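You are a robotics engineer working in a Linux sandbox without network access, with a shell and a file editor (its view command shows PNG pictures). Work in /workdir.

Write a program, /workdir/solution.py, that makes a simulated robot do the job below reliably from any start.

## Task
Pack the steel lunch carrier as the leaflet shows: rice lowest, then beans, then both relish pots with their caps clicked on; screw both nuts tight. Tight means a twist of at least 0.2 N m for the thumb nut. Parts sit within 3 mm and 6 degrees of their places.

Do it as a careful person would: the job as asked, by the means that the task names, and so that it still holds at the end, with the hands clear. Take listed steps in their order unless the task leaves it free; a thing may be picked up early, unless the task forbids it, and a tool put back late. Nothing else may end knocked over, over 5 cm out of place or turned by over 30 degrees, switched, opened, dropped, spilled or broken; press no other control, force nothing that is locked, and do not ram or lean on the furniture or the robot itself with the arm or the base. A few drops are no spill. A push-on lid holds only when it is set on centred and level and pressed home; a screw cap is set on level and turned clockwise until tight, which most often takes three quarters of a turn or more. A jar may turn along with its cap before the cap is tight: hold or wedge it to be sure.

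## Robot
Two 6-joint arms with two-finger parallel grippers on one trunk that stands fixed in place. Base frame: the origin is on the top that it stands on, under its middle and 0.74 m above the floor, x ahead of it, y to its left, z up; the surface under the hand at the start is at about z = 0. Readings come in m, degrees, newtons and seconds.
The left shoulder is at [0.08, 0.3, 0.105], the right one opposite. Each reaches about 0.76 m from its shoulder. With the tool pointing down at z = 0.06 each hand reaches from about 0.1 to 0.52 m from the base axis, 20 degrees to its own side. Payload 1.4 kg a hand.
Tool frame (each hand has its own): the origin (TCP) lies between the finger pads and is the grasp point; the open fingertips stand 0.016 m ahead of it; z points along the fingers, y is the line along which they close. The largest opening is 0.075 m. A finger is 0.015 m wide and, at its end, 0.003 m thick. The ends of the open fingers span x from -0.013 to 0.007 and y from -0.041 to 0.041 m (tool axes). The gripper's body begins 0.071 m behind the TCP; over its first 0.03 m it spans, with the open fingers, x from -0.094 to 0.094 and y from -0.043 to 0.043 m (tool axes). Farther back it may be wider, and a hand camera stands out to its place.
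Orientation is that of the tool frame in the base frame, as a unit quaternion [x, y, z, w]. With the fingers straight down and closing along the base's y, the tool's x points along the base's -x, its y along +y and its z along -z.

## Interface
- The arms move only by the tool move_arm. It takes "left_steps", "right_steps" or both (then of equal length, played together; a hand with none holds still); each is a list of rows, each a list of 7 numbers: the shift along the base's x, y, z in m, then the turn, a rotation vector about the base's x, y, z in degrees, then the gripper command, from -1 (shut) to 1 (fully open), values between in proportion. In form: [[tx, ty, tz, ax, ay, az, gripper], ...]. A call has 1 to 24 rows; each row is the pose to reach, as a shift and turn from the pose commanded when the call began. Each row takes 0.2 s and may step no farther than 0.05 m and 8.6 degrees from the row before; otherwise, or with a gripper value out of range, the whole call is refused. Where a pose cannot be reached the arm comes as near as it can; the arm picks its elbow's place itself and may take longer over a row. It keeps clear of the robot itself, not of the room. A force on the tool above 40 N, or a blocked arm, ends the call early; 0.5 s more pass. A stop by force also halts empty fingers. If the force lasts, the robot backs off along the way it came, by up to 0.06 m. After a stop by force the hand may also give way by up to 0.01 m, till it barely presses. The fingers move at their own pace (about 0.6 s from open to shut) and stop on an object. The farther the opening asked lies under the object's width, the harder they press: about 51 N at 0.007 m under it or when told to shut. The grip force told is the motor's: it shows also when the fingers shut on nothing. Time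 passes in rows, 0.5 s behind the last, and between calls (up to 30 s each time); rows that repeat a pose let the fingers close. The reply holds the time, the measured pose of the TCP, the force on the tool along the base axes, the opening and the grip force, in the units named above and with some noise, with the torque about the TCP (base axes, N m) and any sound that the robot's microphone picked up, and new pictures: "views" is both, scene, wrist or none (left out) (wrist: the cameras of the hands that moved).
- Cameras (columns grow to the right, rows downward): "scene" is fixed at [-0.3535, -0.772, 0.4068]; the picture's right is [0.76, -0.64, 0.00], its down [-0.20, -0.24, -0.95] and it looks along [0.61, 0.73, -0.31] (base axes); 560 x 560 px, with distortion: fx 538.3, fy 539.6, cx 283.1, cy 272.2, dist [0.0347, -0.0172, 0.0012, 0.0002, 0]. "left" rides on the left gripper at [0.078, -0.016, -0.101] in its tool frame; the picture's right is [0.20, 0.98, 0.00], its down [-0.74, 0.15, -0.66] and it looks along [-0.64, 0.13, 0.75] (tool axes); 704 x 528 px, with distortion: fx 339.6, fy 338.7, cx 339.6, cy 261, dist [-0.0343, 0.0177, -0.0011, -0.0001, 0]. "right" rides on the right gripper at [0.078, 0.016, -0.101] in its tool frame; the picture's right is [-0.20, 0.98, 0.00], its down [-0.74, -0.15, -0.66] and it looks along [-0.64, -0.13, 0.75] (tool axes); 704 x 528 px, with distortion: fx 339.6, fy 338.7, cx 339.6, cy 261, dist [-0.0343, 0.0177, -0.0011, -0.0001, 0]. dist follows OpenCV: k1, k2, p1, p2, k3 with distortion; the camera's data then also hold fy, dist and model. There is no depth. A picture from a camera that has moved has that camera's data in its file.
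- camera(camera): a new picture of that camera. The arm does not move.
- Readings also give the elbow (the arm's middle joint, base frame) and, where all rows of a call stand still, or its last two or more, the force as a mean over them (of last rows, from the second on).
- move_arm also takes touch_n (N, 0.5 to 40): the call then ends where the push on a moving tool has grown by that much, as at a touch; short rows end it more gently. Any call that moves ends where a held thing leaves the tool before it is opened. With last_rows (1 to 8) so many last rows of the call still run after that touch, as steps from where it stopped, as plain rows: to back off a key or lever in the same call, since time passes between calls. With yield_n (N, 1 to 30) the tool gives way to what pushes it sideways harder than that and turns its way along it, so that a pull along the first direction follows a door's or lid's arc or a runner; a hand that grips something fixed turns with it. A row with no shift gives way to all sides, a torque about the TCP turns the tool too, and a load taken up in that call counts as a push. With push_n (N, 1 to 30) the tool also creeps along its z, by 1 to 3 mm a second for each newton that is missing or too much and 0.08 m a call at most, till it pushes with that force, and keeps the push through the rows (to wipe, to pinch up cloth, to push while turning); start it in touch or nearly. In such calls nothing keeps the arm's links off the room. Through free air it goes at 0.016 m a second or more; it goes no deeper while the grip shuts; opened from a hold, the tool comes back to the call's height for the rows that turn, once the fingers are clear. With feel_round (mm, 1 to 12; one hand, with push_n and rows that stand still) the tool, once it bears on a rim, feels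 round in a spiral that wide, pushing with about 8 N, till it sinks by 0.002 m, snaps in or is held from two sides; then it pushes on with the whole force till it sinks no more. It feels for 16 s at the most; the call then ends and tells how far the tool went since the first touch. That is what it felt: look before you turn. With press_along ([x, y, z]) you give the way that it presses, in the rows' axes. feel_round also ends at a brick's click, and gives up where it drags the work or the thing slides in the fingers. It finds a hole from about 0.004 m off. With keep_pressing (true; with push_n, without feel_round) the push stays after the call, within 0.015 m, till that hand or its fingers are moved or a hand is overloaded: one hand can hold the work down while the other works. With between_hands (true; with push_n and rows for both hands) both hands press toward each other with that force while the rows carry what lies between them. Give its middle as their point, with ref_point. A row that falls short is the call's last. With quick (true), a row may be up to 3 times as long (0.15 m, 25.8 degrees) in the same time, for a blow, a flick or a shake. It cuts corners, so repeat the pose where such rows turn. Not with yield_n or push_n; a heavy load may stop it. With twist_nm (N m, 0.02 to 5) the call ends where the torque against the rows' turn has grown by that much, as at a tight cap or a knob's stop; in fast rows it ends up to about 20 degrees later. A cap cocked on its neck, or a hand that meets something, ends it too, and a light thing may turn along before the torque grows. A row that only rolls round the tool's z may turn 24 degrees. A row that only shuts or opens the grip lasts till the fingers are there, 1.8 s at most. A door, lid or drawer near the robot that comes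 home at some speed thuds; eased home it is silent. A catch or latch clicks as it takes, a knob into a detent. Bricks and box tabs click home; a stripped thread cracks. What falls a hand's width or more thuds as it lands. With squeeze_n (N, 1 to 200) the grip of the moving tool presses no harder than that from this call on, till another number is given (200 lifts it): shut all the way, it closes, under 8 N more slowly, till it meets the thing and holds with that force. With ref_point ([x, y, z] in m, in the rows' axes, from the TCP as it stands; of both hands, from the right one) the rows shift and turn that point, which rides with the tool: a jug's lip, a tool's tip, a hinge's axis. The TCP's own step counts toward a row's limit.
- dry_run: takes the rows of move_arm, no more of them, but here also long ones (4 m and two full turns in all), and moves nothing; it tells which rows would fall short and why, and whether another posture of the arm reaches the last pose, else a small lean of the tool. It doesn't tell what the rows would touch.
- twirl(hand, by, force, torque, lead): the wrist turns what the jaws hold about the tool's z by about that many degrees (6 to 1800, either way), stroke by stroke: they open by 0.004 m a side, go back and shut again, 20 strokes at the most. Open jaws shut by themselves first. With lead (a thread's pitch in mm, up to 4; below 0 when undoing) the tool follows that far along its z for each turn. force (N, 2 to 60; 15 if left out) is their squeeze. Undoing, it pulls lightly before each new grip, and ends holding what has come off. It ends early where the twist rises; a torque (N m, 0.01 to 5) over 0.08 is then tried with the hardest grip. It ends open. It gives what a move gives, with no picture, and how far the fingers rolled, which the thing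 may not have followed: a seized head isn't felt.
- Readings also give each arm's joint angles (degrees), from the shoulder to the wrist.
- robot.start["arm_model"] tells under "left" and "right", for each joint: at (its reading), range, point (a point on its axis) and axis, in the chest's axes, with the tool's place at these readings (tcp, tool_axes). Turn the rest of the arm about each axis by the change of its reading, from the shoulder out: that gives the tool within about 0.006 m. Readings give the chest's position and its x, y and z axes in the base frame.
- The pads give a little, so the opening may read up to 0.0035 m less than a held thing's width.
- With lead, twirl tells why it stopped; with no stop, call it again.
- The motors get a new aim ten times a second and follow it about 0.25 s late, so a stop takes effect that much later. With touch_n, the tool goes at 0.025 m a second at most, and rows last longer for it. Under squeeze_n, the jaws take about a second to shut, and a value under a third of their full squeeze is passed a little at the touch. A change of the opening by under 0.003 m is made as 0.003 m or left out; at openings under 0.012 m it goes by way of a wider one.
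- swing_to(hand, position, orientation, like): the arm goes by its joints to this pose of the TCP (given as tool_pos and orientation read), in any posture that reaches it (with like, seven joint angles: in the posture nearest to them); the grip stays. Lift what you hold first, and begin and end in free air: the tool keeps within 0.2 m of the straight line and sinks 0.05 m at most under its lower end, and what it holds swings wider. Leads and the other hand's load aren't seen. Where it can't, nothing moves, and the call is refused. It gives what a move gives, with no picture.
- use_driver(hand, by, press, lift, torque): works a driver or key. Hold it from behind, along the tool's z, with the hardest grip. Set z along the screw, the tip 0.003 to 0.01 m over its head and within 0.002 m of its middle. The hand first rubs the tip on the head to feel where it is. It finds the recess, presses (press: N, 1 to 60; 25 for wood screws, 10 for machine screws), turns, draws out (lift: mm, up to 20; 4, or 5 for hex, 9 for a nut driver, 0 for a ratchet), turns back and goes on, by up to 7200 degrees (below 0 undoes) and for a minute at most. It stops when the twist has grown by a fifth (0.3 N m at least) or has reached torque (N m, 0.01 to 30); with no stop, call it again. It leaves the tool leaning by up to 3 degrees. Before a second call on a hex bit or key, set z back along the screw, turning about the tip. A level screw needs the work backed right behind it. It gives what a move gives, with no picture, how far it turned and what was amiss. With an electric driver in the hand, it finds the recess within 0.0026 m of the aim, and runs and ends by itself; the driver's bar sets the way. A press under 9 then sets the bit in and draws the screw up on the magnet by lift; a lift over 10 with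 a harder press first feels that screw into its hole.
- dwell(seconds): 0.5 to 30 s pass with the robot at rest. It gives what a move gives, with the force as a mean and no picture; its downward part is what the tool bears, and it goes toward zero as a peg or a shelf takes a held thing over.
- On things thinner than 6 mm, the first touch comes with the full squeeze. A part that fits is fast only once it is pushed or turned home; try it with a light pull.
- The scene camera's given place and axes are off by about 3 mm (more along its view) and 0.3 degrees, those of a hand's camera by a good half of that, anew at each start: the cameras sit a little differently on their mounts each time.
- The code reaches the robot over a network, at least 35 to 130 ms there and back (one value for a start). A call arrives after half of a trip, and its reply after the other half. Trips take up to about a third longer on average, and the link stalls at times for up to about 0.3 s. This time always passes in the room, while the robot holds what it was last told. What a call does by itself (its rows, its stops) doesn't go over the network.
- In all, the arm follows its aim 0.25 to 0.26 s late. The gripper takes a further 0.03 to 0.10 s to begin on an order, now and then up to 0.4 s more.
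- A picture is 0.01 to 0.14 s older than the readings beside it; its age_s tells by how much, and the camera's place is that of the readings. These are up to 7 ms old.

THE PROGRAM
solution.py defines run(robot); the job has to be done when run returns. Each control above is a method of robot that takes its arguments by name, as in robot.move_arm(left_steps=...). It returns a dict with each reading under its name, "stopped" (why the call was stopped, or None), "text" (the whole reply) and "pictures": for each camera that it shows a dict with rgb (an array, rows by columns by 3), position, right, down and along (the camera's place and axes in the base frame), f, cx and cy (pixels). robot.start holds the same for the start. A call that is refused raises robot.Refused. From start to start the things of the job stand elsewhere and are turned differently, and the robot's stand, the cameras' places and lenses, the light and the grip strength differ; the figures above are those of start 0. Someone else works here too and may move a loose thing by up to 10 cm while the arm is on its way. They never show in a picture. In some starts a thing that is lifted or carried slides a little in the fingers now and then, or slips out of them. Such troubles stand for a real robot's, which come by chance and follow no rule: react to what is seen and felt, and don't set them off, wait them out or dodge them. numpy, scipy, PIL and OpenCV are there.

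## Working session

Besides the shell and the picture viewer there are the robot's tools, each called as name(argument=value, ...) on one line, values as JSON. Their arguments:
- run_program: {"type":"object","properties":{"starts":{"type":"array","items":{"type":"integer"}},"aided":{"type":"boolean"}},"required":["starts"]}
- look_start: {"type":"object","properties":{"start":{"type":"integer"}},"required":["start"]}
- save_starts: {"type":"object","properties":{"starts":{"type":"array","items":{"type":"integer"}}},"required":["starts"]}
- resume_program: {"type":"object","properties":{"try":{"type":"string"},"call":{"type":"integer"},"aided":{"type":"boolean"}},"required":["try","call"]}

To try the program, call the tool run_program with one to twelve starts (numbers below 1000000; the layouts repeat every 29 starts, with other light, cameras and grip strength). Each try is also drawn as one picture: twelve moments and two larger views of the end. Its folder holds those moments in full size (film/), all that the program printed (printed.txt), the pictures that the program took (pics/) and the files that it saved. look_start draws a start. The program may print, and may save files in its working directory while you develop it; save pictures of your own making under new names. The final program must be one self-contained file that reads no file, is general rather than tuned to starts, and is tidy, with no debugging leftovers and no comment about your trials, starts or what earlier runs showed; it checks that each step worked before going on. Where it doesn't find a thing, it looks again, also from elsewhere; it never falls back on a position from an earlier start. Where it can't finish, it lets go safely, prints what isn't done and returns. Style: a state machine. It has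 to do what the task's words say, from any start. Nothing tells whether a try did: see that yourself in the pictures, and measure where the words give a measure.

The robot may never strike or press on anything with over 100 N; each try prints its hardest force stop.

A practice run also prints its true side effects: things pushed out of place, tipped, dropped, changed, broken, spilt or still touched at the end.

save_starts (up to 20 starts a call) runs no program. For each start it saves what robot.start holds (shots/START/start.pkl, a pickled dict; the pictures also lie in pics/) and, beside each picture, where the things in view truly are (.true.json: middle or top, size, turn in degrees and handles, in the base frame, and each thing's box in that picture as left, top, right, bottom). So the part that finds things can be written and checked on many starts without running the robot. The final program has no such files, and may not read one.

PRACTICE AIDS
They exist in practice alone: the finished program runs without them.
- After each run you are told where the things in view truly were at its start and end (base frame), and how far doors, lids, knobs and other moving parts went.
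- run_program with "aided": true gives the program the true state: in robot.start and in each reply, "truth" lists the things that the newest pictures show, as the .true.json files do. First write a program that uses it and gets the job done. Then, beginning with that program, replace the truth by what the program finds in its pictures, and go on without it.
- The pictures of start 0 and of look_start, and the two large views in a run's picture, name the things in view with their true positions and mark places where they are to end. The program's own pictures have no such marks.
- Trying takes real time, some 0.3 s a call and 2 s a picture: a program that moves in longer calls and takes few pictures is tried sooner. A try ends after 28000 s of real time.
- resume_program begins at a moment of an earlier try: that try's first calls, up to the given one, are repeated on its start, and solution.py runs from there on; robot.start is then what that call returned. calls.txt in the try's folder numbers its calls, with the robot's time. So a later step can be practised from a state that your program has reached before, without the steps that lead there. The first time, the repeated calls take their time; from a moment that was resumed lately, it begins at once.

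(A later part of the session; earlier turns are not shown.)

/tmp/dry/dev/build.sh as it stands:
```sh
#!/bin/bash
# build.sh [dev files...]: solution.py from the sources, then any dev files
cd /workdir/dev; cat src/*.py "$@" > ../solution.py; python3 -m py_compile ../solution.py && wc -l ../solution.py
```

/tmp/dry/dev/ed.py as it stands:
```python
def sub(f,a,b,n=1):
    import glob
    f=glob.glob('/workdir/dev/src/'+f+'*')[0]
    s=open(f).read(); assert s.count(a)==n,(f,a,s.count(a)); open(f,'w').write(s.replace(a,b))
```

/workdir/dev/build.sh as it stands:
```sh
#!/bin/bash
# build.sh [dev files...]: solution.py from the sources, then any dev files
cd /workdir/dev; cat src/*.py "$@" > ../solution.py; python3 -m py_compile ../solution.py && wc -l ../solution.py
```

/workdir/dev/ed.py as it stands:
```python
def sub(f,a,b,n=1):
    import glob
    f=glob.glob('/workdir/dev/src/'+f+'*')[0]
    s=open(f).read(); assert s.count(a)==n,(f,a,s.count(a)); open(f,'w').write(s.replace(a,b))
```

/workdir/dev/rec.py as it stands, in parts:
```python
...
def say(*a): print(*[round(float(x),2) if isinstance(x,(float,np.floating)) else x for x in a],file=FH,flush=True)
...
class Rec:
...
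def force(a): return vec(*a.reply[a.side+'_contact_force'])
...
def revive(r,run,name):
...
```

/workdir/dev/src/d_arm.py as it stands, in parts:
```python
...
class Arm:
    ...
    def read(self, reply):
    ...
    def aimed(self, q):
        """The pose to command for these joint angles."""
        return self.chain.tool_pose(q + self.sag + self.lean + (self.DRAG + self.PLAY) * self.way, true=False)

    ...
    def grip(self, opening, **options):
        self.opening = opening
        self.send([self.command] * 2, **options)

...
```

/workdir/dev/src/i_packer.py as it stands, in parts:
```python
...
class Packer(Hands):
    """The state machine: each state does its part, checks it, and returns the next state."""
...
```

```bash
cd /workdir/runs; for s in 147 148; do echo == $s; awk '/===== tightening of the right/,/===== spoon/' 068_start$s/log.txt | grep -v "carrier\|base\|^clock" | awk '/twist/{n++; if(n%4) {last=$0; next}} {if(last && !/twist/){print last}; last=""; print}' | cut -c1-170; done; grep "== state" 068_start147/log.txt | tr '\n' ';'
```

```text
== 147
===== tightening of the right thumb nut
> start_over 556
> grasp_nut 556
  nut 0.74 [ 0.45 -1.44 -0.45  0.    0.    0.  ] (115, -10)
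  shut 25.6 26.0 [ 0.07  0.58 -0.02  0.02 -0.32  0.09]
> tighten_nut 561
   twist 0 103.0 True [-0.8  -0.45 -0.87 -0.23 -0.08  0.01] 0.12 [ 2.8 -0.7 11.1]
   twist 0 87.0 True [-1.32 -0.41 -0.86 -0.15  0.31  0.34] 0.06 [ 1.6  0.4 10.1]
   twist 0 71.0 True [-1.69 -0.37 -1.06 -0.11  0.18  0.47] 0.11 [ 1.4 -0.7  9. ]
   twist 0 55.0 True [-1.76 -0.05 -1.04 -0.26  0.47  0.48] 0.06 [0.9 1.4 9.2]
   twist 0 39.0 True [-2.31  0.45 -1.26 -0.34  0.59  0.28] 0.07 [-0.5 -2.   6.8]
   twist 0 23.0 True [-1.86  0.7  -1.3   0.02  0.53  0.52] 0.13 [0.7 0.2 7.8]
   twist 0 7.0 True [-1.93  1.18 -1.35  0.06  0.66  0.56] 0.1 [ 0.5 -2.3  7.3]
   twist 1 115.0 True [-0.29 -0.98 -0.78 -0.32  0.11  0.4 ] 0.1 [ 0.8 -0.7  9.2]
   twist 1 99.0 True [-1.15 -1.49 -1.07 -0.32  0.17  0.34] 0.05 [ 0.9  0.5 10.1]
   twist 1 83.0 True [-1.74 -1.13 -0.93 -0.34  0.48  0.74] 0.06 [ 0.7 -0.2  9.4]
   twist 1 67.0 True [-2.37 -1.19 -1.2  -0.24  0.44  0.81] 0.04 [0.8 0.4 8.8]
   twist 1 51.0 True [-2.81 -0.84 -1.08 -0.19  0.59  0.71] 0.06 [0.3 0.  8.7]
   twist 1 35.0 True [-3.38 -0.28 -1.4  -0.18  0.88  0.8 ] 0.04 [-0.9 -1.   7. ]
   twist 1 19.0 True [-3.18  0.03 -1.35 -0.3   0.95  0.73] 0.11 [-1.4 -0.9  7.8]
   twist 1 3.0 True [-3.23  1.08 -1.35 -0.15  0.91  0.69] 0.03 [ 0.3 -0.1  7.2]
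   twist 2 111.0 True [-0.52 -0.62 -0.51 -0.13  0.04  0.87] 0.04 [1.4 0.2 9.6]
   twist 2 95.0 True [-1.13 -0.68 -0.74 -0.13  0.    0.68] 0.06 [ 0.7 -0.2  9.7]
   twist 2 79.0 True [-1.62 -0.45 -0.92 -0.34  0.08  0.88] 0.13 [ 1.3 -1.6  7.8]
   twist 2 63.0 True [-1.87 -0.52 -1.22 -0.44  0.45  1.83] 0.22 [ 2.3 -0.8  9.7]
   twist 2 47.0 True [-2.08 -0.62 -1.18 -0.6   0.43  2.27] 0.31 [-0.8 -2.1  8.9]
   twist 2 31.0 True [-1.59 -0.48 -1.56 -0.76  0.43  2.67] 0.36 [ 1.8 -1.9  8.2]
   twist 2 15.0 True [-2.11  0.18 -1.73 -0.76  0.33  3.13] 0.51 [ 1.6 -2.2  9.3]
> release 663
> inspect 666
  PLACED tightening of the right thumb nut [0.94, 0.81, 0.23] [-0.39 -0.07 -0.7   0.   -0.21  0.06] ('TRUE', array([ 64. ,  -0.1, 156. ]), 102, 0)
> next_step 668
== state s14 at call 668
===== tightening of the left thumb nut
> start_over 668
> grasp_nut 668
  nut 0.78 [ 0.4  -0.08  0.01  0.    0.    0.  ] (125, 0)
  shut 25.9 27.1 [ 0.01 -0.43 -0.93 -0.18  0.02 -0.27]
> tighten_nut 679
   twist 0 113.0 True [-0.29 -0.89 -1.12 -0.42  0.07  0.58] 0.11 [-0.2 -0.1 10.7]
   twist 0 97.0 True [-0.84 -1.18 -1.31 -0.26  0.23  0.67] 0.06 [ 0.3 -0.2  8.4]
   twist 0 81.0 True [-1.25 -1.07 -1.45 -0.38  0.14  0.79] 0.11 [1.3 0.5 8.8]
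   twist 0 65.0 True [-1.84 -0.78 -1.67 -0.33  0.23  0.51] 0.05 [-0.1 -1.8  7.7]
   twist 0 49.0 True [-1.98 -0.43 -1.68 -0.55  0.64  0.78] 0.06 [ 0.4  0.6 10.1]
   twist 0 33.0 True [-2.26 -0.3  -1.5  -0.41  0.78  0.73] 0.14 [-0.2 -1.2  7.5]
   twist 0 17.0 True [-2.45  0.26 -1.75 -0.04  0.76  0.63] 0.11 [ 1.2 -2.1  6.6]
   twist 1 125.0 True [ 0.51 -1.79 -1.7  -0.38 -0.21  0.73] 0.09 [2.4 1.8 9.2]
   twist 1 109.0 True [-0.51 -2.32 -2.12 -0.77 -0.24  0.4 ] 0.09 [ 2.1  1.4 10.8]
   twist 1 93.0 True [-1.06 -2.52 -2.02 -0.93  0.09  1.38] 0.14 [ 0.6  0.3 10.1]
   twist 1 77.0 True [-1.66 -2.69 -2.2  -1.18  0.23  1.33] 0.17 [0.9 0.2 8.2]
   twist 1 61.0 True [-2.88 -2.01 -2.14 -0.71  0.29  1.01] 0.14 [ 0.6 -2.2  7.4]
   twist 1 45.0 True [-3.42 -1.61 -2.4  -1.02  0.64  1.09] 0.21 [-0.2 -3.   7. ]
   twist 1 29.0 True [-3.84 -0.85 -2.2  -0.85  0.74  1.32] 0.15 [ 0.7 -1.6  7.3]
   twist 1 13.0 True [-3.57  0.03 -2.41 -0.6   0.93  1.38] 0.17 [0.1 0.3 8.4]
   twist 2 121.0 True [-0.31 -0.91 -1.27 -0.24 -0.15  1.27] 0.13 [ 2.4 -0.7 10.4]
   twist 2 105.0 True [-0.4  -1.45 -1.23 -0.68 -0.17  2.  ] 0.2 [ 1.2 -0.6  9.7]
   twist 2 89.0 True [-1.25 -1.51 -1.5  -0.37 -0.29  1.95] 0.36 [ 4.3  2.6 12.3]
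   twist 2 73.0 True [-1.69 -1.47 -1.85 -0.63  0.1   2.41] 0.28 [ 0.8 -1.2  7.5]
   twist 2 57.0 True [-2.26 -1.11 -1.69 -0.64  0.13  2.77] 0.34 [-0.1 -1.8  6. ]
   twist 2 45.0 True [-2.62 -1.08 -1.79 -0.91  0.21  2.86] 0.46 [ 0.8 -1.9  8.5]
> release 776
> inspect 779
  PLACED tightening of the left thumb nut [0.94, 0.81, 0.18] [-0.13 -0.11 -0.23  0.01 -0.14 -0.08] ('TRUE', array([-64.4,  -1.2, 156. ]), 100, 0)
> next_step 781
== state s15 at call 781
===== second tightening of the right thumb nut
> start_over 781
> grasp_nut 781
  nut 0.73 [ 0.07 -0.79 -0.22  0.   -0.   -0.  ] (115, -10)
  shut 25.6 26.3 [ 0.83  0.27 -0.17  0.03 -0.15  0.13]
> tighten_nut 787
   twist 0 115.0 True [-0.39 -0.25 -1.18 -0.19 -0.04  1.62] 0.13 [-0.9 -0.9  7.8]
   twist 0 107.0 True [-0.17  0.27 -1.38 -0.26 -0.27  3.45] 0.45 [2.  1.2 9.1]
> release 792
> inspect 795
  PLACED second tightening of the right thumb nut [0.83, 0.74, 0.18] [ 0.07 -0.32 -0.64  0.13  0.   -0.11] ('TRUE', array([ 64. ,  -0.1, 156. ]), 102, 0)
> next_step 797
== state s16 at call 797
===== second tightening of the left thumb nut
> start_over 797
> grasp_nut 797
  nut 0.78 [-0.11 -0.35  0.05  0.    0.    0.  ] (125, 0)
  shut 25.9 26.1 [ 0.2  -0.36 -0.16 -0.03 -0.08  0.15]
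> tighten_nut 803
   twist 0 121.0 True [ 0.22 -0.4  -1.43 -0.37 -0.53  2.22] 0.34 [2.4 0.1 9.5]
   twist 0 105.0 True [-0.12  1.11 -1.78 -0.34 -0.34  2.62] 0.42 [0.9 1.1 8.9]
> release 811
> inspect 814
  PLACED second tightening of the left thumb nut [0.83, 0.71, 0.19] [-0.03 -0.2  -0.18  0.1  -0.13 -0.24] ('TRUE', array([-64.4,  -1.2, 156. ]), 98, 0)
> next_step 816
== state s17 at call 816
===== spoon
== 148
===== tightening of the right thumb nut
> start_over 562
> grasp_nut 562
  nut 0.74 [ 0.6  -1.44 -0.43  0.    0.    0.  ] (125, 0)
  shut 25.7 28.5 [ 0.26  0.33  0.81  0.07 -0.19  0.16]
> tighten_nut 567
   twist 0 113.0 True [-1.42 -1.15 -0.79 -0.17  0.15 -0.06] 0.02 [ 3.6  0.2 10.2]
   twist 0 97.0 True [-2.25 -1.41 -0.9  -0.31  0.4   0.21] 0.08 [ 0.5 -0.8  9.3]
   twist 0 81.0 True [-2.63 -1.28 -0.93 -0.17  0.57  0.43] 0.01 [ 0.2 -0.5 10.2]
   twist 0 65.0 True [-3.05 -1.4  -1.06 -0.01  0.77  0.65] 0.05 [-0.5  0.2  9.2]
   twist 0 49.0 True [-3.6  -0.32 -1.3  -0.07  0.88  0.71] 0.08 [-0.5 -2.2  8. ]
   twist 0 33.0 True [-3.59 -0.11 -1.2   0.12  0.91  0.9 ] 0.05 [-1.   0.4  8.3]
   twist 0 17.0 True [-3.57  0.84 -1.07  0.2   1.19  0.54] 0.07 [-0.9 -0.2  9.7]
   twist 1 125.0 True [-0.73 -0.8  -1.88 -0.44  0.23  0.78] 0.08 [ 1.3 -0.2  7.9]
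   twist 1 109.0 True [-1.4  -0.92 -1.95 -0.67  0.33  0.84] 0.06 [-0.2  1.2  8.3]
   twist 1 93.0 True [-2.27 -1.09 -2.09 -0.59  0.46  0.62] 0.07 [ 2.1 -0.6  8.8]
   twist 1 77.0 True [-3.09 -0.96 -2.15 -0.73  0.98  0.11] 0.06 [ 1.2 -0.2  9.4]
   twist 1 61.0 True [-3.52 -0.7  -2.36 -0.4   0.78  0.04] 0.07 [ 1.1 -1.1  7.8]
   twist 1 45.0 True [-3.38 -0.22 -2.26 -0.53  1.2   0.82] 0.08 [0.1 0.4 6.2]
   twist 1 29.0 True [-3.99  0.72 -2.47 -0.16  0.91  0.39] 0.05 [ 0.3 -1.4  4.8]
   twist 1 13.0 True [-3.88  1.18 -2.55 -0.09  1.04  0.56] 0.09 [0.9 0.  6.9]
   twist 2 121.0 True [-1.13 -0.87 -1.18 -0.36 -0.01  0.31] 0.03 [1.5 1.3 9.9]
   twist 2 105.0 True [-1.86 -1.47 -0.95 -0.72  0.3   0.7 ] 0.05 [1.1 0.9 9.9]
   twist 2 89.0 True [-2.19 -1.2  -1.28 -0.51  0.34  1.22] 0.06 [-0.3 -0.5  8.8]
   twist 2 73.0 True [-2.41 -1.49 -1.48 -0.47  0.57  1.31] 0.11 [-0.8  0.7  9.2]
   twist 2 57.0 True [-3.35 -0.9  -1.59 -0.66  0.64  1.9 ] 0.25 [ 0.6 -0.8  5.3]
   twist 2 41.0 True [-3.12 -0.22 -1.92 -0.42  0.65  2.28] 0.24 [ 0.4 -0.3  6.3]
   twist 2 25.0 True [-3.43  0.36 -1.84 -0.47  0.61  2.46] 0.35 [ 0.6 -0.7  8.4]
   twist 2 21.0 True [-3.12  0.35 -2.09 -0.39  0.6   2.74] 0.44 [ 0.7 -1.7  8.6]
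> release 670
> inspect 673
  PLACED tightening of the right thumb nut [0.93, 0.79, 0.2] [-0.51 -0.21 -1.1   0.04 -0.27 -0.04] ('TRUE', array([ 64. ,  -0.8, 156. ]), -38, 0)
> next_step 675
== state s14 at call 675
===== tightening of the left thumb nut
> start_over 675
> grasp_nut 675
  nut 0.78 [ 0.03 -0.17 -0.02 -0.   -0.   -0.  ] (130, 5)
  shut 25.5 29.3 [ 0.8  -0.19 -0.32 -0.01 -0.18  0.1 ]
> tighten_nut 682
   twist 0 122.0 True [-0.2  -0.67 -1.27 -0.09  0.08  0.42] 0.05 [ 0.9  0.7 10.3]
   twist 0 106.0 True [-0.58 -0.59 -1.23 -0.16  0.17  0.1 ] 0.08 [0.3 0.6 9.8]
   twist 0 90.0 True [-0.87 -0.87 -1.4  -0.27  0.29  0.61] 0.05 [-0.1  0.   7.2]
   twist 0 74.0 True [-1.06 -0.71 -1.43 -0.3   0.25  0.52] 0.07 [0.5 0.4 9.6]
   twist 0 58.0 True [-1.82 -0.64 -1.48 -0.27  0.57  0.74] 0.09 [ 0.2 -2.1  8. ]
   twist 0 42.0 True [-1.69 -0.06 -1.79 -0.05  0.5   0.76] 0.08 [ 0.5 -0.8  8.1]
   twist 0 26.0 True [-1.5   0.26 -1.85 -0.06  0.56  0.7 ] 0.14 [ 1.  -0.2  8.3]
   twist 0 10.0 True [-1.34  0.49 -1.85  0.01  0.36  1.03] 0.17 [ 0.3 -0.9  7.6]
   twist 1 118.0 True [ 0.21 -1.23 -2.21 -0.4   0.13  0.41] 0.13 [0.8 0.7 8.7]
   twist 1 102.0 True [-0.82 -1.58 -2.12 -0.72  0.22  0.93] 0.09 [0.6 0.6 8.8]
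   twist 1 86.0 True [-0.49 -1.33 -2.25 -0.47  0.43  0.61] 0.05 [ 0.2 -2.5  6. ]
   twist 1 70.0 True [-1.49 -1.06 -2.65 -0.38  0.33  0.94] 0.13 [0.7 0.2 7. ]
   twist 1 54.0 True [-1.98 -0.7  -2.53 -0.6   0.58  1.11] 0.18 [ 0.6 -1.6  7.3]
   twist 1 38.0 True [-2.1  -0.41 -2.56 -0.4   0.45  1.07] 0.19 [ 1.2 -1.6  6.6]
   twist 1 22.0 True [-1.79  0.   -2.58 -0.39  0.71  1.26] 0.23 [-0.3 -2.   6.5]
   twist 2 130.0 True [ 0.04 -0.62 -1.21 -0.25 -0.24  1.17] 0.15 [ 2.3  1.5 10.5]
   twist 2 114.0 True [-0.14 -0.87 -0.99 -0.15 -0.33  1.73] 0.23 [ 1.7 -0.3  8.9]
   twist 2 98.0 True [-0.62 -1.   -1.29 -0.28 -0.23  2.22] 0.33 [ 0.7  0.5 11.4]
   twist 2 82.0 True [-1.26 -1.   -1.86 -0.09 -0.09  2.39] 0.31 [-0.4 -4.2  5.5]
   twist 2 74.0 True [-0.71 -1.13 -1.66 -0.21 -0.14  2.71] 0.53 [ 3.1  3.2 12.7]
> release 773
> inspect 776
  PLACED tightening of the left thumb nut [0.87, 0.79, 0.79] [-0.05 -0.2   0.03  0.18 -0.15 -0.03] ('TRUE', array([-64.3,  -1.1, 156. ]), 106, 0)
> next_step 778
== state s15 at call 778
===== second tightening of the right thumb nut
> start_over 778
> grasp_nut 778
  nut 0.76 [-0.05 -1.38 -0.35  0.    0.    0.  ] (120, 0)
  shut 25.7 29.1 [ 0.12  0.83 -0.56 -0.15 -0.01 -0.2 ]
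> tighten_nut 784
   twist 0 116.0 True [-0.57 -0.34 -1.28 -0.27 -0.38  2.6 ] 0.3 [1.  0.  8.2]
   twist 0 112.0 True [-0.54 -0.15 -1.53 -0.36 -0.37  3.27] 0.52 [ 2.2 -0.8  8.5]
> release 789
> inspect 792
  PLACED second tightening of the right thumb nut [0.87, 0.71, 0.17] [-0.02 -0.6  -1.04  0.31 -0.12 -0.13] ('TRUE', array([ 64. ,  -0.8, 156. ]), -38, 0)
> next_step 794
== state s16 at call 794
===== second tightening of the left thumb nut
> start_over 794
> grasp_nut 794
  nut 0.78 [ 0.07 -0.18 -0.04 -0.   -0.   -0.  ] (130, 5)
  shut 25.7 29.9 [ 0.09 -0.03 -0.22 -0.06  0.15 -0.23]
> tighten_nut 800
  # 803 move_arm stopped in row 3 (right hand): the torque grew by the amount asked; the commanded pose is now the measured one
   twist 0 130.0 False [ 0.39 -0.1   0.03  0.25 -0.43  3.53] -0.06 [0.4 0.8 0.3]
> release 803
> inspect 806
  PLACED second tightening of the left thumb nut [0.88, 0.78, 0.79] [ 0.02 -0.14  0.07  0.15  0.01 -0.02] ('TRUE', array([-64.3,  -1.1, 156. ]), 105, 0)
> next_step 808
== state s17 at call 808
===== spoon
== state s0 at call 32;== state s1 at call 74;== state s2 at call 98;== state s3 at call 128;== state s4 at call 153;== state s5 at call 181;== state s6 at call 220;== state s7 at call 241;== state s8 at call 272;== state s9 at call 301;== state s10 at call 328;== state s11 at call 358;== state s12 at call 471;== state s13 at call 556;== state s14 at call 668;== state s15 at call 781;== state s16 at call 797;== state s17 at call 816;== state s18 at call 849;== state s19 at call 875;
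```

```bash
cd /workdir/dev; grep -n "THREAD_LEAD\|NUT_SEAT\|THREAD_START\|BAR_SEAT" src/b_shapes.py; for s in 139 140 141 142 143 144 145 146 147 148 149 150; do python3 - <<E
import re
L=[l.split() for l in open('/workdir/runs/067_start$s/calls.txt') if l[0].isdigit()]
t=[float(l[1]) for l in L]; k=[l[3] for l in L]
# runs of short move calls
out=[];n=0;long=0
for i in range(1,len(L)):
    d=t[i]-t[i-1]
    if k[i]=='move_arm' and 1.15<d<1.95: n+=1; long+=d>1.65
    else:
        if n>=8 and t[i]>1000: out.append((n,long))
        n=0;long=0
print($s,out)
E
done
```

```text
121:TIER, LID_SEAT, CAP_SEAT, BAR_SEAT = 48.0, 35.0, 17.6, 150.0
122:THREAD_START, NUT_SEAT, THREAD_LEAD = 162.0, 155.8, 1.0
139 [(30, 0), (31, 1), (31, 2), (10, 6), (33, 1), (34, 6), (13, 8), (8, 5)]
140 [(33, 0), (33, 0), (28, 2), (33, 0), (33, 4), (18, 10)]
141 [(31, 0), (32, 0), (32, 4), (31, 0), (32, 4), (16, 9), (9, 4)]
142 [(30, 0), (31, 1), (31, 0), (12, 7), (33, 1), (34, 9), (22, 13)]
143 [(30, 0), (31, 0), (32, 6), (10, 6), (30, 1), (30, 2), (23, 10)]
144 [(33, 0), (33, 1), (33, 2), (33, 1), (32, 1), (21, 12)]
145 [(26, 0), (27, 0), (27, 0), (27, 8), (8, 3), (29, 0), (30, 3), (30, 9), (9, 5)]
146 [(33, 0), (34, 1), (26, 1), (36, 1), (34, 2), (18, 11)]
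147 [(34, 0), (35, 0), (35, 6), (34, 18)]
148 [(34, 0), (35, 0), (35, 9), (13, 8), (32, 0), (34, 11), (14, 9)]
149 [(29, 0), (30, 0), (31, 1), (13, 3), (32, 1), (34, 4), (11, 8)]
150 [(33, 0), (33, 0), (33, 7), (34, 2), (34, 8), (19, 8), (11, 7)]
```

```bash
cd /workdir/dev; python3 - <<'E'
from ed import sub
sub('i_',"arm.twist, force(arm))  #D\n                if not ran or","arm.twist, force(arm), arm.width, arm.reply['right_finger_force'])  #D\n                if not ran or")
E
cat > x16.py <<'E'
def run(robot):
    r=Rec(robot); W=revive(r,'068_start147','s13')
    for a in (W.left,W.right):
        a.read(robot.start); a.q=a.aim=a.motors; a.command=a.aimed(a.q)
    say('friction',np.median(W.idle_twists))
    W.idle_twists=[0.2]
    W.steps=W.steps[:14]
    Packer.finish=lambda W: None
    Packer.seek=lambda W: (W.arm.grip(33),None)[1]
    W.run(W.next_step)
E
./build.sh rec.py x16.py
```

```text
2181 ../solution.py
```

resume_program(try="067_start147", call=594, aided=true)

```text
start 147: the program ran to its end; ended at 1469 s after 180 calls; force stops 0; side effects: none; picture: runs/069_start147/film.png
truly, at the start (base frame, m): lunch carrier frame middle [0.215, -0.077, 0.084], turned -98.0 degrees; rice tin middle [0.205, 0.314, 0.031], turned 0.0 degrees; dished tin lid middle [0.363, 0.444, 0.015], turned 180.0 degrees; bean tin middle [0.205, 0.184, 0.031], turned 0.0 degrees; dished tin lid middle [0.363, 0.314, 0.015], turned 180.0 degrees; relish tin middle [0.205, 0.444, 0.031], turned 0.0 degrees; dished tin lid middle [0.363, 0.184, 0.015], turned 180.0 degrees; relish pot middle [0.16, -0.221, 0.02], turned 180.0 degrees; relish pot middle [0.16, -0.289, 0.02], turned 180.0 degrees; carrying bar middle [0.29, -0.266,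 0.032], turned -90.0 degrees; red lunch spoon middle [0.32, -0.356, 0.078], turned -90.0 degrees; blue lunch fork middle [0.32, -0.406, 0.077], turned -90.0 degrees; relish pot cap middle [0.228, -0.221, 0.013], turned 180.0 degrees; thumb nut middle [0.16, -0.396, 0.016], turned 180.0 degrees; relish pot cap middle [0.228, -0.289, 0.013], turned 180.0 degrees; thumb nut middle [0.228, -0.396, 0.016], turned 180.0 degrees
truly, at the end (base frame, m): lunch carrier frame middle [0.213, -0.085, 0.084], turned -103.0 degrees; rice tin middle [0.198, -0.082, 0.029], turned -103.0 degrees; dished tin lid middle [0.198, -0.081, 0.144], turned 82.0 degrees; bean tin middle [0.199, -0.081, 0.077], turned -104.0 degrees; dished tin lid middle [0.198, -0.082, 0.096], turned 130.0 degrees; relish tin middle [0.198, -0.082, 0.125], turned -103.0 degrees; dished tin lid middle [0.199, -0.082, 0.048], turned 173.0 degrees; carrying bar middle [0.199, -0.082, 0.174], turned -104.0 degrees; red lunch spoon middle [0.32, -0.356, 0.078], turned -90.0 degrees; blue lunch fork middle [0.32, -0.406, 0.077], turned -90.0 degrees; thumb nut middle [0.184, -0.144, 0.164], turned -66.0 degrees; thumb nut middle [0.213, -0.019, 0.165], turned -61.0 degrees; large green board middle [0.275, 0.314, 0.004], turned -90.0 degrees; small green board middle [0.245, -0.311, 0.019], turned -90.0 degrees; green checked napkin middle [0.552, 0.398, 0.02], its own corners [[0.562, 0.414, 0.001], [0.458, 0.465, 0.001], [0.479, 0.312, 0.001], [0.632, 0.33, 0.011]], 27% lying open; lunch carrier leaflet middle [0.535, -0.076, 0.133], turned -90.0 degrees
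```

```bash
cd /workdir/runs; grep -v "^clock" 069_start147/log.txt | awk '/twist [01] /{n++; if(n%5) next} {print}' | cut -c1-150
```

```text
friction 0.06
> next_step 556
== state s13 at call 556
===== tightening of the right thumb nut
> start_over 556
> grasp_nut 556
   carrier 0.66 536 [ 0.05 -0.3  -0.03] [-0.23  1.39  0.9  -0.3  -0.13  0.07] n=536 on=0.68 off=0.17
   carrier 0.54 544 [ 0.5  -1.67 -0.11] [-0.07  0.23  0.95 -0.35 -0.15  0.01] n=544 on=0.68 off=0.17
   base [-0.03  0.07 -0.   -0.   -0.   -0.02]
  nut 0.76 [-0.03 -0.29 -0.03  0.    0.    0.  ] (115, -10)
  shut 25.9 26.3 [ 0.47  0.24  0.22  0.09 -0.1   0.33]
> tighten_nut 561
   twist 0 99.0 True [-1.21 -0.46 -0.76 -0.17  0.26  0.31] 0.07 [ 2.   0.2 10.8] 25.6 52.3
   twist 0 79.0 True [-1.62 -0.62 -1.   -0.2   0.36  0.64] 0.05 [ 0.3 -0.6 10.4] 25.6 52.6
   twist 0 59.0 True [-1.56 -0.43 -0.94 -0.01  0.35  0.76] 0.05 [-0.4  0.3  9. ] 25.6 52.2
   twist 0 39.0 True [-1.48 -0.3  -1.    0.07  0.33  0.92] 0.02 [-0.8 -0.4  8.3] 25.6 52.7
   twist 0 19.0 True [-2.05  0.43 -1.    0.09  0.2   0.56] 0.07 [-0.3 -1.7  6.9] 25.6 52.1
   twist 0 -1.0 True [-1.54  0.59 -1.54  0.24  0.03  0.75] 0.06 [ 0.3 -1.5  7.2] 25.6 52.1
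   twist 1 103.0 True [-0.91 -1.01 -1.11 -0.16  0.25  0.18] 0.02 [ 2.4 -0.3  9.3] 25.6 53.8
   twist 1 83.0 True [-1.6  -0.96 -1.42 -0.    0.34  0.51] 0.05 [ 0.6 -0.6  8.4] 25.6 53.5
   twist 1 63.0 True [-1.99 -0.85 -1.22  0.21  0.35  0.45] 0.05 [1.  0.5 9.8] 25.6 54.2
   twist 1 43.0 True [-2.   -0.74 -1.4  -0.01  0.29  0.46] 0.0 [-0.5 -0.6  5.6] 25.6 53.8
   twist 1 23.0 True [-2.45  0.07 -1.38  0.18  0.22  0.78] 0.06 [ 0.1 -0.4  8.9] 25.6 54.1
   twist 1 3.0 True [-2.03  0.5  -1.49  0.14  0.03  0.53] 0.05 [-1.2 -1.2  6.8] 25.6 53.9
   twist 2 115.0 True [-0.45 -0.67 -1.04 -0.39  0.15  0.46] 0.05 [0.9 0.1 9.6] 25.6 54.3
   twist 2 111.0 True [-0.68 -0.73 -1.05 -0.31  0.14  0.86] 0.02 [ 1.7 -0.5  9.6] 25.6 54.1
   twist 2 107.0 True [-0.81 -1.15 -1.15 -0.55  0.09  0.13] 0.03 [ 1.   0.2 10.3] 25.6 54.2
   twist 2 103.0 True [-1.13 -0.93 -1.16 -0.41  0.13  0.25] 0.02 [ 2.2  0.6 10.4] 25.6 53.9
   twist 2 99.0 True [-1.15 -0.97 -1.07 -0.15  0.09  0.36] 0.03 [1.8 0.3 9. ] 25.6 54.1
   twist 2 95.0 True [-1.29 -0.93 -1.15 -0.2   0.19  0.43] 0.06 [2.1 0.4 9.4] 25.6 53.9
   twist 2 91.0 True [-1.29 -0.94 -1.24 -0.07  0.12  0.56] 0.04 [ 0.9 -1.1  8.3] 25.6 53.8
   twist 2 87.0 True [-1.41 -0.79 -1.23  0.01  0.17  0.37] 0.04 [ 1.6  0.7 11.1] 25.6 54.0
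   twist 2 83.0 True [-1.43 -0.72 -1.2   0.13  0.14  0.65] 0.1 [1.9 0.2 9.6] 25.6 53.8
   twist 2 79.0 True [-1.49 -0.75 -1.24  0.04  0.27  0.54] 0.03 [0.3 0.7 8.2] 25.6 53.9
   twist 2 75.0 True [-1.5  -1.08 -1.37 -0.03  0.21  0.54] 0.08 [1.  0.1 9. ] 25.6 54.4
   twist 2 71.0 True [-1.57 -1.   -1.4  -0.07  0.3   0.63] 0.05 [0.  0.6 7.9] 25.6 54.0
   twist 2 67.0 True [-1.4  -1.23 -1.32 -0.07  0.29  0.26] -0.02 [1.7 1.6 9.7] 25.6 54.0
   twist 2 63.0 True [-2.   -0.94 -1.56 -0.02  0.17  0.83] 0.08 [0.2 0.4 8.4] 25.6 54.3
   twist 2 59.0 True [-2.21 -0.64 -1.5   0.15  0.05  0.64] 0.1 [ 1.9 -0.3  8.5] 25.6 54.2
   twist 2 55.0 True [-1.97 -0.99 -1.65  0.02  0.22  0.92] 0.1 [ 0.8 -1.1  7.1] 25.6 54.0
   twist 2 51.0 True [-1.68 -0.67 -1.45  0.12  0.21  1.15] 0.11 [-1.1 -0.2  6.8] 25.6 53.8
   twist 2 47.0 True [-1.69 -0.66 -1.44  0.25  0.21  1.16] 0.11 [ 0.4 -0.5  6.8] 25.6 54.0
   twist 2 43.0 True [-2.1  -0.26 -1.44 -0.16  0.33  1.29] 0.17 [ 0.5 -0.6  5.8] 25.6 53.9
   twist 2 39.0 True [-1.96 -0.27 -1.41 -0.06  0.15  1.26] 0.14 [1.2 0.1 8.3] 25.6 53.8
   twist 2 35.0 True [-2.08 -0.14 -1.64 -0.09  0.13  1.05] 0.17 [ 1.9 -0.4  7.9] 25.6 54.4
   twist 2 31.0 True [-1.9  -0.09 -1.64 -0.26  0.29  1.56] 0.14 [ 1.2 -0.5  7.7] 25.6 54.4
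   twist 2 27.0 True [-1.72 -0.18 -1.68 -0.17  0.12  1.79] 0.13 [-0.2 -0.9  6.7] 25.6 53.8
   twist 2 23.0 True [-2.05 -0.12 -1.67 -0.24  0.27  1.88] 0.2 [ 1.3 -1.6  6.9] 25.3 53.7
   twist 2 19.0 True [-1.34 -0.12 -1.68 -0.19  0.18  1.56] 0.19 [ 0.  -0.1  7. ] 25.3 53.4
   twist 2 15.0 True [-1.33  0.09 -1.64  0.11  0.07  1.88] 0.23 [ 1.4 -0.1  4.8] 25.3 53.9
   twist 2 11.0 True [-1.38  0.27 -1.52  0.07  0.13  1.46] 0.15 [ 0.2 -1.1  5.5] 25.3 54.0
   twist 2 7.0 True [-1.09  0.09 -1.61 -0.03  0.07  2.08] 0.23 [0.2 0.1 4.9] 25.3 53.7
   twist 2 3.0 True [-1.14  0.41 -1.7   0.   -0.16  1.91] 0.28 [ 0.7 -1.2  6.6] 25.3 53.7
   twist 2 -1.0 True [-1.12  0.39 -1.91  0.06 -0.13  2.32] 0.24 [ 0.2 -1.7  5.9] 25.3 54.0
   twist 2 -5.0 True [-1.36  0.67 -1.94 -0.16 -0.15  2.33] 0.31 [-0.3 -0.1  6.5] 25.3 53.9
   twist 3 115.0 True [-0.52 -0.97 -0.97 -0.05 -0.05  1.82] 0.16 [-0.2  0.2  9.5] 25.3 54.1
   twist 3 111.0 True [-0.5  -0.68 -1.27 -0.46 -0.19  2.31] 0.27 [ 2.1 -0.4  8.3] 25.3 53.5
   twist 3 107.0 True [-0.59 -0.78 -1.28 -0.44 -0.26  2.47] 0.3 [ 2.  -0.3  8.1] 25.3 53.7
   twist 3 103.0 True [-0.96 -0.96 -1.44 -0.24 -0.61  2.44] 0.34 [ 0.7 -1.   7.8] 25.3 54.3
   twist 3 99.0 True [-0.67 -1.26 -1.65 -0.18 -0.65  2.47] 0.31 [ 0.6 -1.5  6.3] 25.3 54.2
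   twist 3 95.0 True [-1.2  -1.07 -1.69 -0.43 -0.28  2.92] 0.37 [ 0.8 -0.1  6.2] 25.3 54.2
   twist 3 91.0 True [-0.89 -1.44 -1.69 -0.26 -0.42  3.11] 0.42 [1.6 1.1 8.6] 25.3 53.6
   twist 3 87.0 True [-0.91 -0.88 -1.56 -0.44 -0.29  3.02] 0.41 [1.3 0.6 5.7] 25.3 54.3
   twist 3 83.0 True [-1.05 -0.99 -1.6  -0.62 -0.26  3.73] 0.46 [ 1.6 -1.5  9.5] 25.3 54.1
   twist 3 79.0 True [-0.95 -1.06 -1.67 -0.61 -0.35  4.01] 0.54 [ 1.9 -0.8 10.8] 25.3 53.8
   twist 3 75.0 True [-1.17 -1.13 -1.81 -0.8  -0.29  4.04] 0.5 [ 2.5 -0.7  7. ] 25.6 53.9
   twist 3 71.0 True [-1.03 -0.99 -1.98 -0.62 -0.19  3.49] 0.43 [ 1.7 -0.2  6.2] 25.6 54.0
   twist 3 67.0 True [-1.5  -0.68 -2.15 -0.43 -0.04  2.9 ] 0.41 [2.9 1.2 4.3] 25.6 53.9
   twist 3 63.0 True [-1.76 -0.67 -2.37 -0.38  0.21  2.98] 0.39 [ 3.  -1.1 10.9] 25.6 53.8
   twist 3 59.0 True [-1.76 -0.68 -2.69 -0.29  0.33  2.65] 0.29 [1.6 1.8 3.3] 25.6 54.1
   twist 3 55.0 True [-1.74 -0.21 -2.8  -0.37  0.22  1.77] 0.16 [2.2 1.6 5.2] 25.3 54.4
   twist 3 51.0 True [-1.04 -0.13 -3.02 -0.22  0.11  2.71] 0.29 [1.9 0.  7.6] 25.3 54.2
   twist 3 47.0 True [-0.71  0.45 -3.28 -0.46 -0.16  3.25] 0.4 [ 1.8 -0.6  6.3] 25.0 53.9
   twist 3 43.0 True [-0.75  0.66 -3.23 -0.63 -0.04  3.4 ] 0.39 [2.  0.  4.7] 25.3 54.0
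   twist 3 39.0 True [-1.05  0.33 -3.3  -0.56 -0.08  3.23] 0.43 [ 2.5 -0.6  5.4] 25.3 54.2
   twist 3 35.0 True [-1.15  0.21 -3.35 -0.53  0.07  3.15] 0.4 [1.9 0.1 4. ] 25.3 54.2
   twist 3 31.0 True [-0.98  0.01 -3.44 -0.73  0.27  3.03] 0.38 [ 2.7 -1.   4. ] 25.3 54.0
   twist 3 27.0 True [-1.41  0.1  -3.59 -0.66  0.24  3.13] 0.42 [ 1.3 -0.7  1.9] 25.6 53.8
   twist 3 23.0 True [-1.58 -0.13 -3.8  -0.63  0.44  2.65] 0.41 [ 1.7 -1.2  8.2] 25.6 54.3
   twist 3 19.0 True [-1.77 -0.29 -4.   -0.67  0.22  2.31] 0.29 [2.3 0.  2.6] 25.6 54.4
   twist 3 15.0 True [-1.86 -0.45 -4.21 -0.55  0.37  2.23] 0.24 [ 0.6 -1.   7.1] 25.9 54.4
   twist 3 11.0 True [-2.15 -0.51 -4.47 -0.62  0.55  1.34] 0.11 [ 0.3 -0.3  4.6] 25.6 53.9
   twist 3 7.0 True [-1.95 -0.66 -4.36 -0.53  0.63  0.94] 0.1 [-0.2 -0.9  4. ] 25.6 53.7
   twist 3 3.0 True [-2.07 -0.58 -4.38 -0.41  0.53  1.13] 0.03 [ 1.2 -0.8  5.6] 25.6 54.5
   twist 3 -1.0 True [-2.01 -0.6  -4.37 -0.31  0.65  0.83] 0.08 [ 0.1 -1.8  3.7] 25.6 54.5
   twist 3 -5.0 True [-1.9  -0.7  -4.37 -0.23  0.41  1.13] 0.09 [ 0.6 -1.9  3.9] 25.6 53.8
   twist 4 115.0 True [-2.52 -3.24 -2.   -0.59  0.37  0.9 ] 0.06 [-0.6 -0.5 12. ] 25.6 53.9
   twist 4 111.0 True [-3.12 -3.54 -2.49 -1.06  0.27  0.84] -0.03 [ 0.  -1.7 13.2] 25.6 54.1
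   twist 4 107.0 True [-3.39 -3.82 -2.96 -1.05  0.5   1.46] 0.15 [ 0.4 -1.4 11.5] 25.3 54.1
   twist 4 103.0 True [-3.4  -4.05 -3.38 -1.03  0.34  1.8 ] 0.26 [ 0.  -1.5 10.5] 25.3 54.3
   twist 4 99.0 True [-4.21 -4.22 -3.93 -1.18  0.63  2.38] 0.24 [-1.1 -1.   7. ] 25.3 54.1
   twist 4 95.0 True [-4.87 -4.4  -4.23 -1.24  0.53  2.9 ] 0.35 [-2.5  0.3  9.9] 25.3 53.2
   twist 4 91.0 True [-5.6  -4.47 -4.91 -1.27  0.64  3.13] 0.37 [-0.8 -0.1  8.2] 25.6 54.1
   twist 4 87.0 True [-5.71 -4.65 -5.1  -1.27  0.67  2.86] 0.28 [ 0.1 -0.8  9.5] 25.6 54.1
   twist 4 83.0 True [-6.15 -4.96 -5.34 -1.34  1.09  2.3 ] 0.25 [-0.9 -1.5  9.8] 25.9 53.9
   twist 4 79.0 True [-6.48 -5.24 -5.5  -1.29  1.41  1.72] 0.25 [0.1 0.5 5.5] 25.6 54.5
   twist 4 75.0 True [-6.77 -5.41 -5.55 -1.4   1.39  1.3 ] 0.06 [-2.7 -2.3  7.7] 25.6 54.2
   twist 4 71.0 True [-7.28 -5.79 -5.54 -1.63  1.66  1.43] 0.23 [-0.3 -1.7  7.9] 25.3 54.0
   twist 4 67.0 True [-7.5  -6.19 -5.57 -1.67  1.53  2.28] 0.23 [ 2.1 -0.3  6.8] 25.3 53.8
   twist 4 63.0 True [-7.63 -6.16 -5.9  -1.61  1.44  3.21] 0.34 [ 2.7  1.6 -0.8] 25.3 53.9
   twist 4 59.0 True [-8.67 -6.49 -6.09 -1.74  1.8   2.15] 0.27 [ 0.5 -0.9  4.6] 25.3 53.9
   twist 4 55.0 True [-8.55 -6.4  -6.09 -1.76  1.78  2.77] 0.35 [-0.8 -1.7  4.3] 25.3 53.7
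   twist 4 51.0 True [-8.25 -6.48 -5.96 -1.94  1.58  3.25] 0.37 [ 0.3 -1.5  5.7] 25.3 54.3
   twist 4 47.0 True [-8.08 -6.08 -5.96 -1.91  1.42  4.  ] 0.46 [-0.3 -0.9  4.3] 25.3 54.1
   twist 4 43.0 True [-7.73 -5.78 -5.98 -2.17  1.55  4.34] 0.53 [ 0.  -0.1  4.4] 25.6 53.7
   twist 4 39.0 True [-7.31 -5.43 -5.98 -2.07  1.41  5.36] 0.7 [-0.3 -1.2  3.1] 25.6 53.9
> release 731
> inspect 734
   carrier 0.44 629 [-1.28 -0.36 -1.27] [ 5.87  1.63  0.24 -0.01 -0.42  2.46] n=629 on=0.44 off=0.17
   carrier 0.39 757 [-2.63 -6.77 -4.97] [ 0.37  0.95  0.16 -0.43 -0.12  0.07] n=757 on=0.52 off=0.15
   base [ 0.41  0.03  0.01 -0.   -0.   -0.46]
  PLACED tightening of the right thumb nut [0.75, 0.68, 0.22] [-0.47 -0.02 -0.47 -0.   -0.24 -0.32] ('TRUE', array([ 64. ,  -0.9, 155. ]), 37, 0)
> next_step 736
== state s14 at call 736
> <lambda> 736
```

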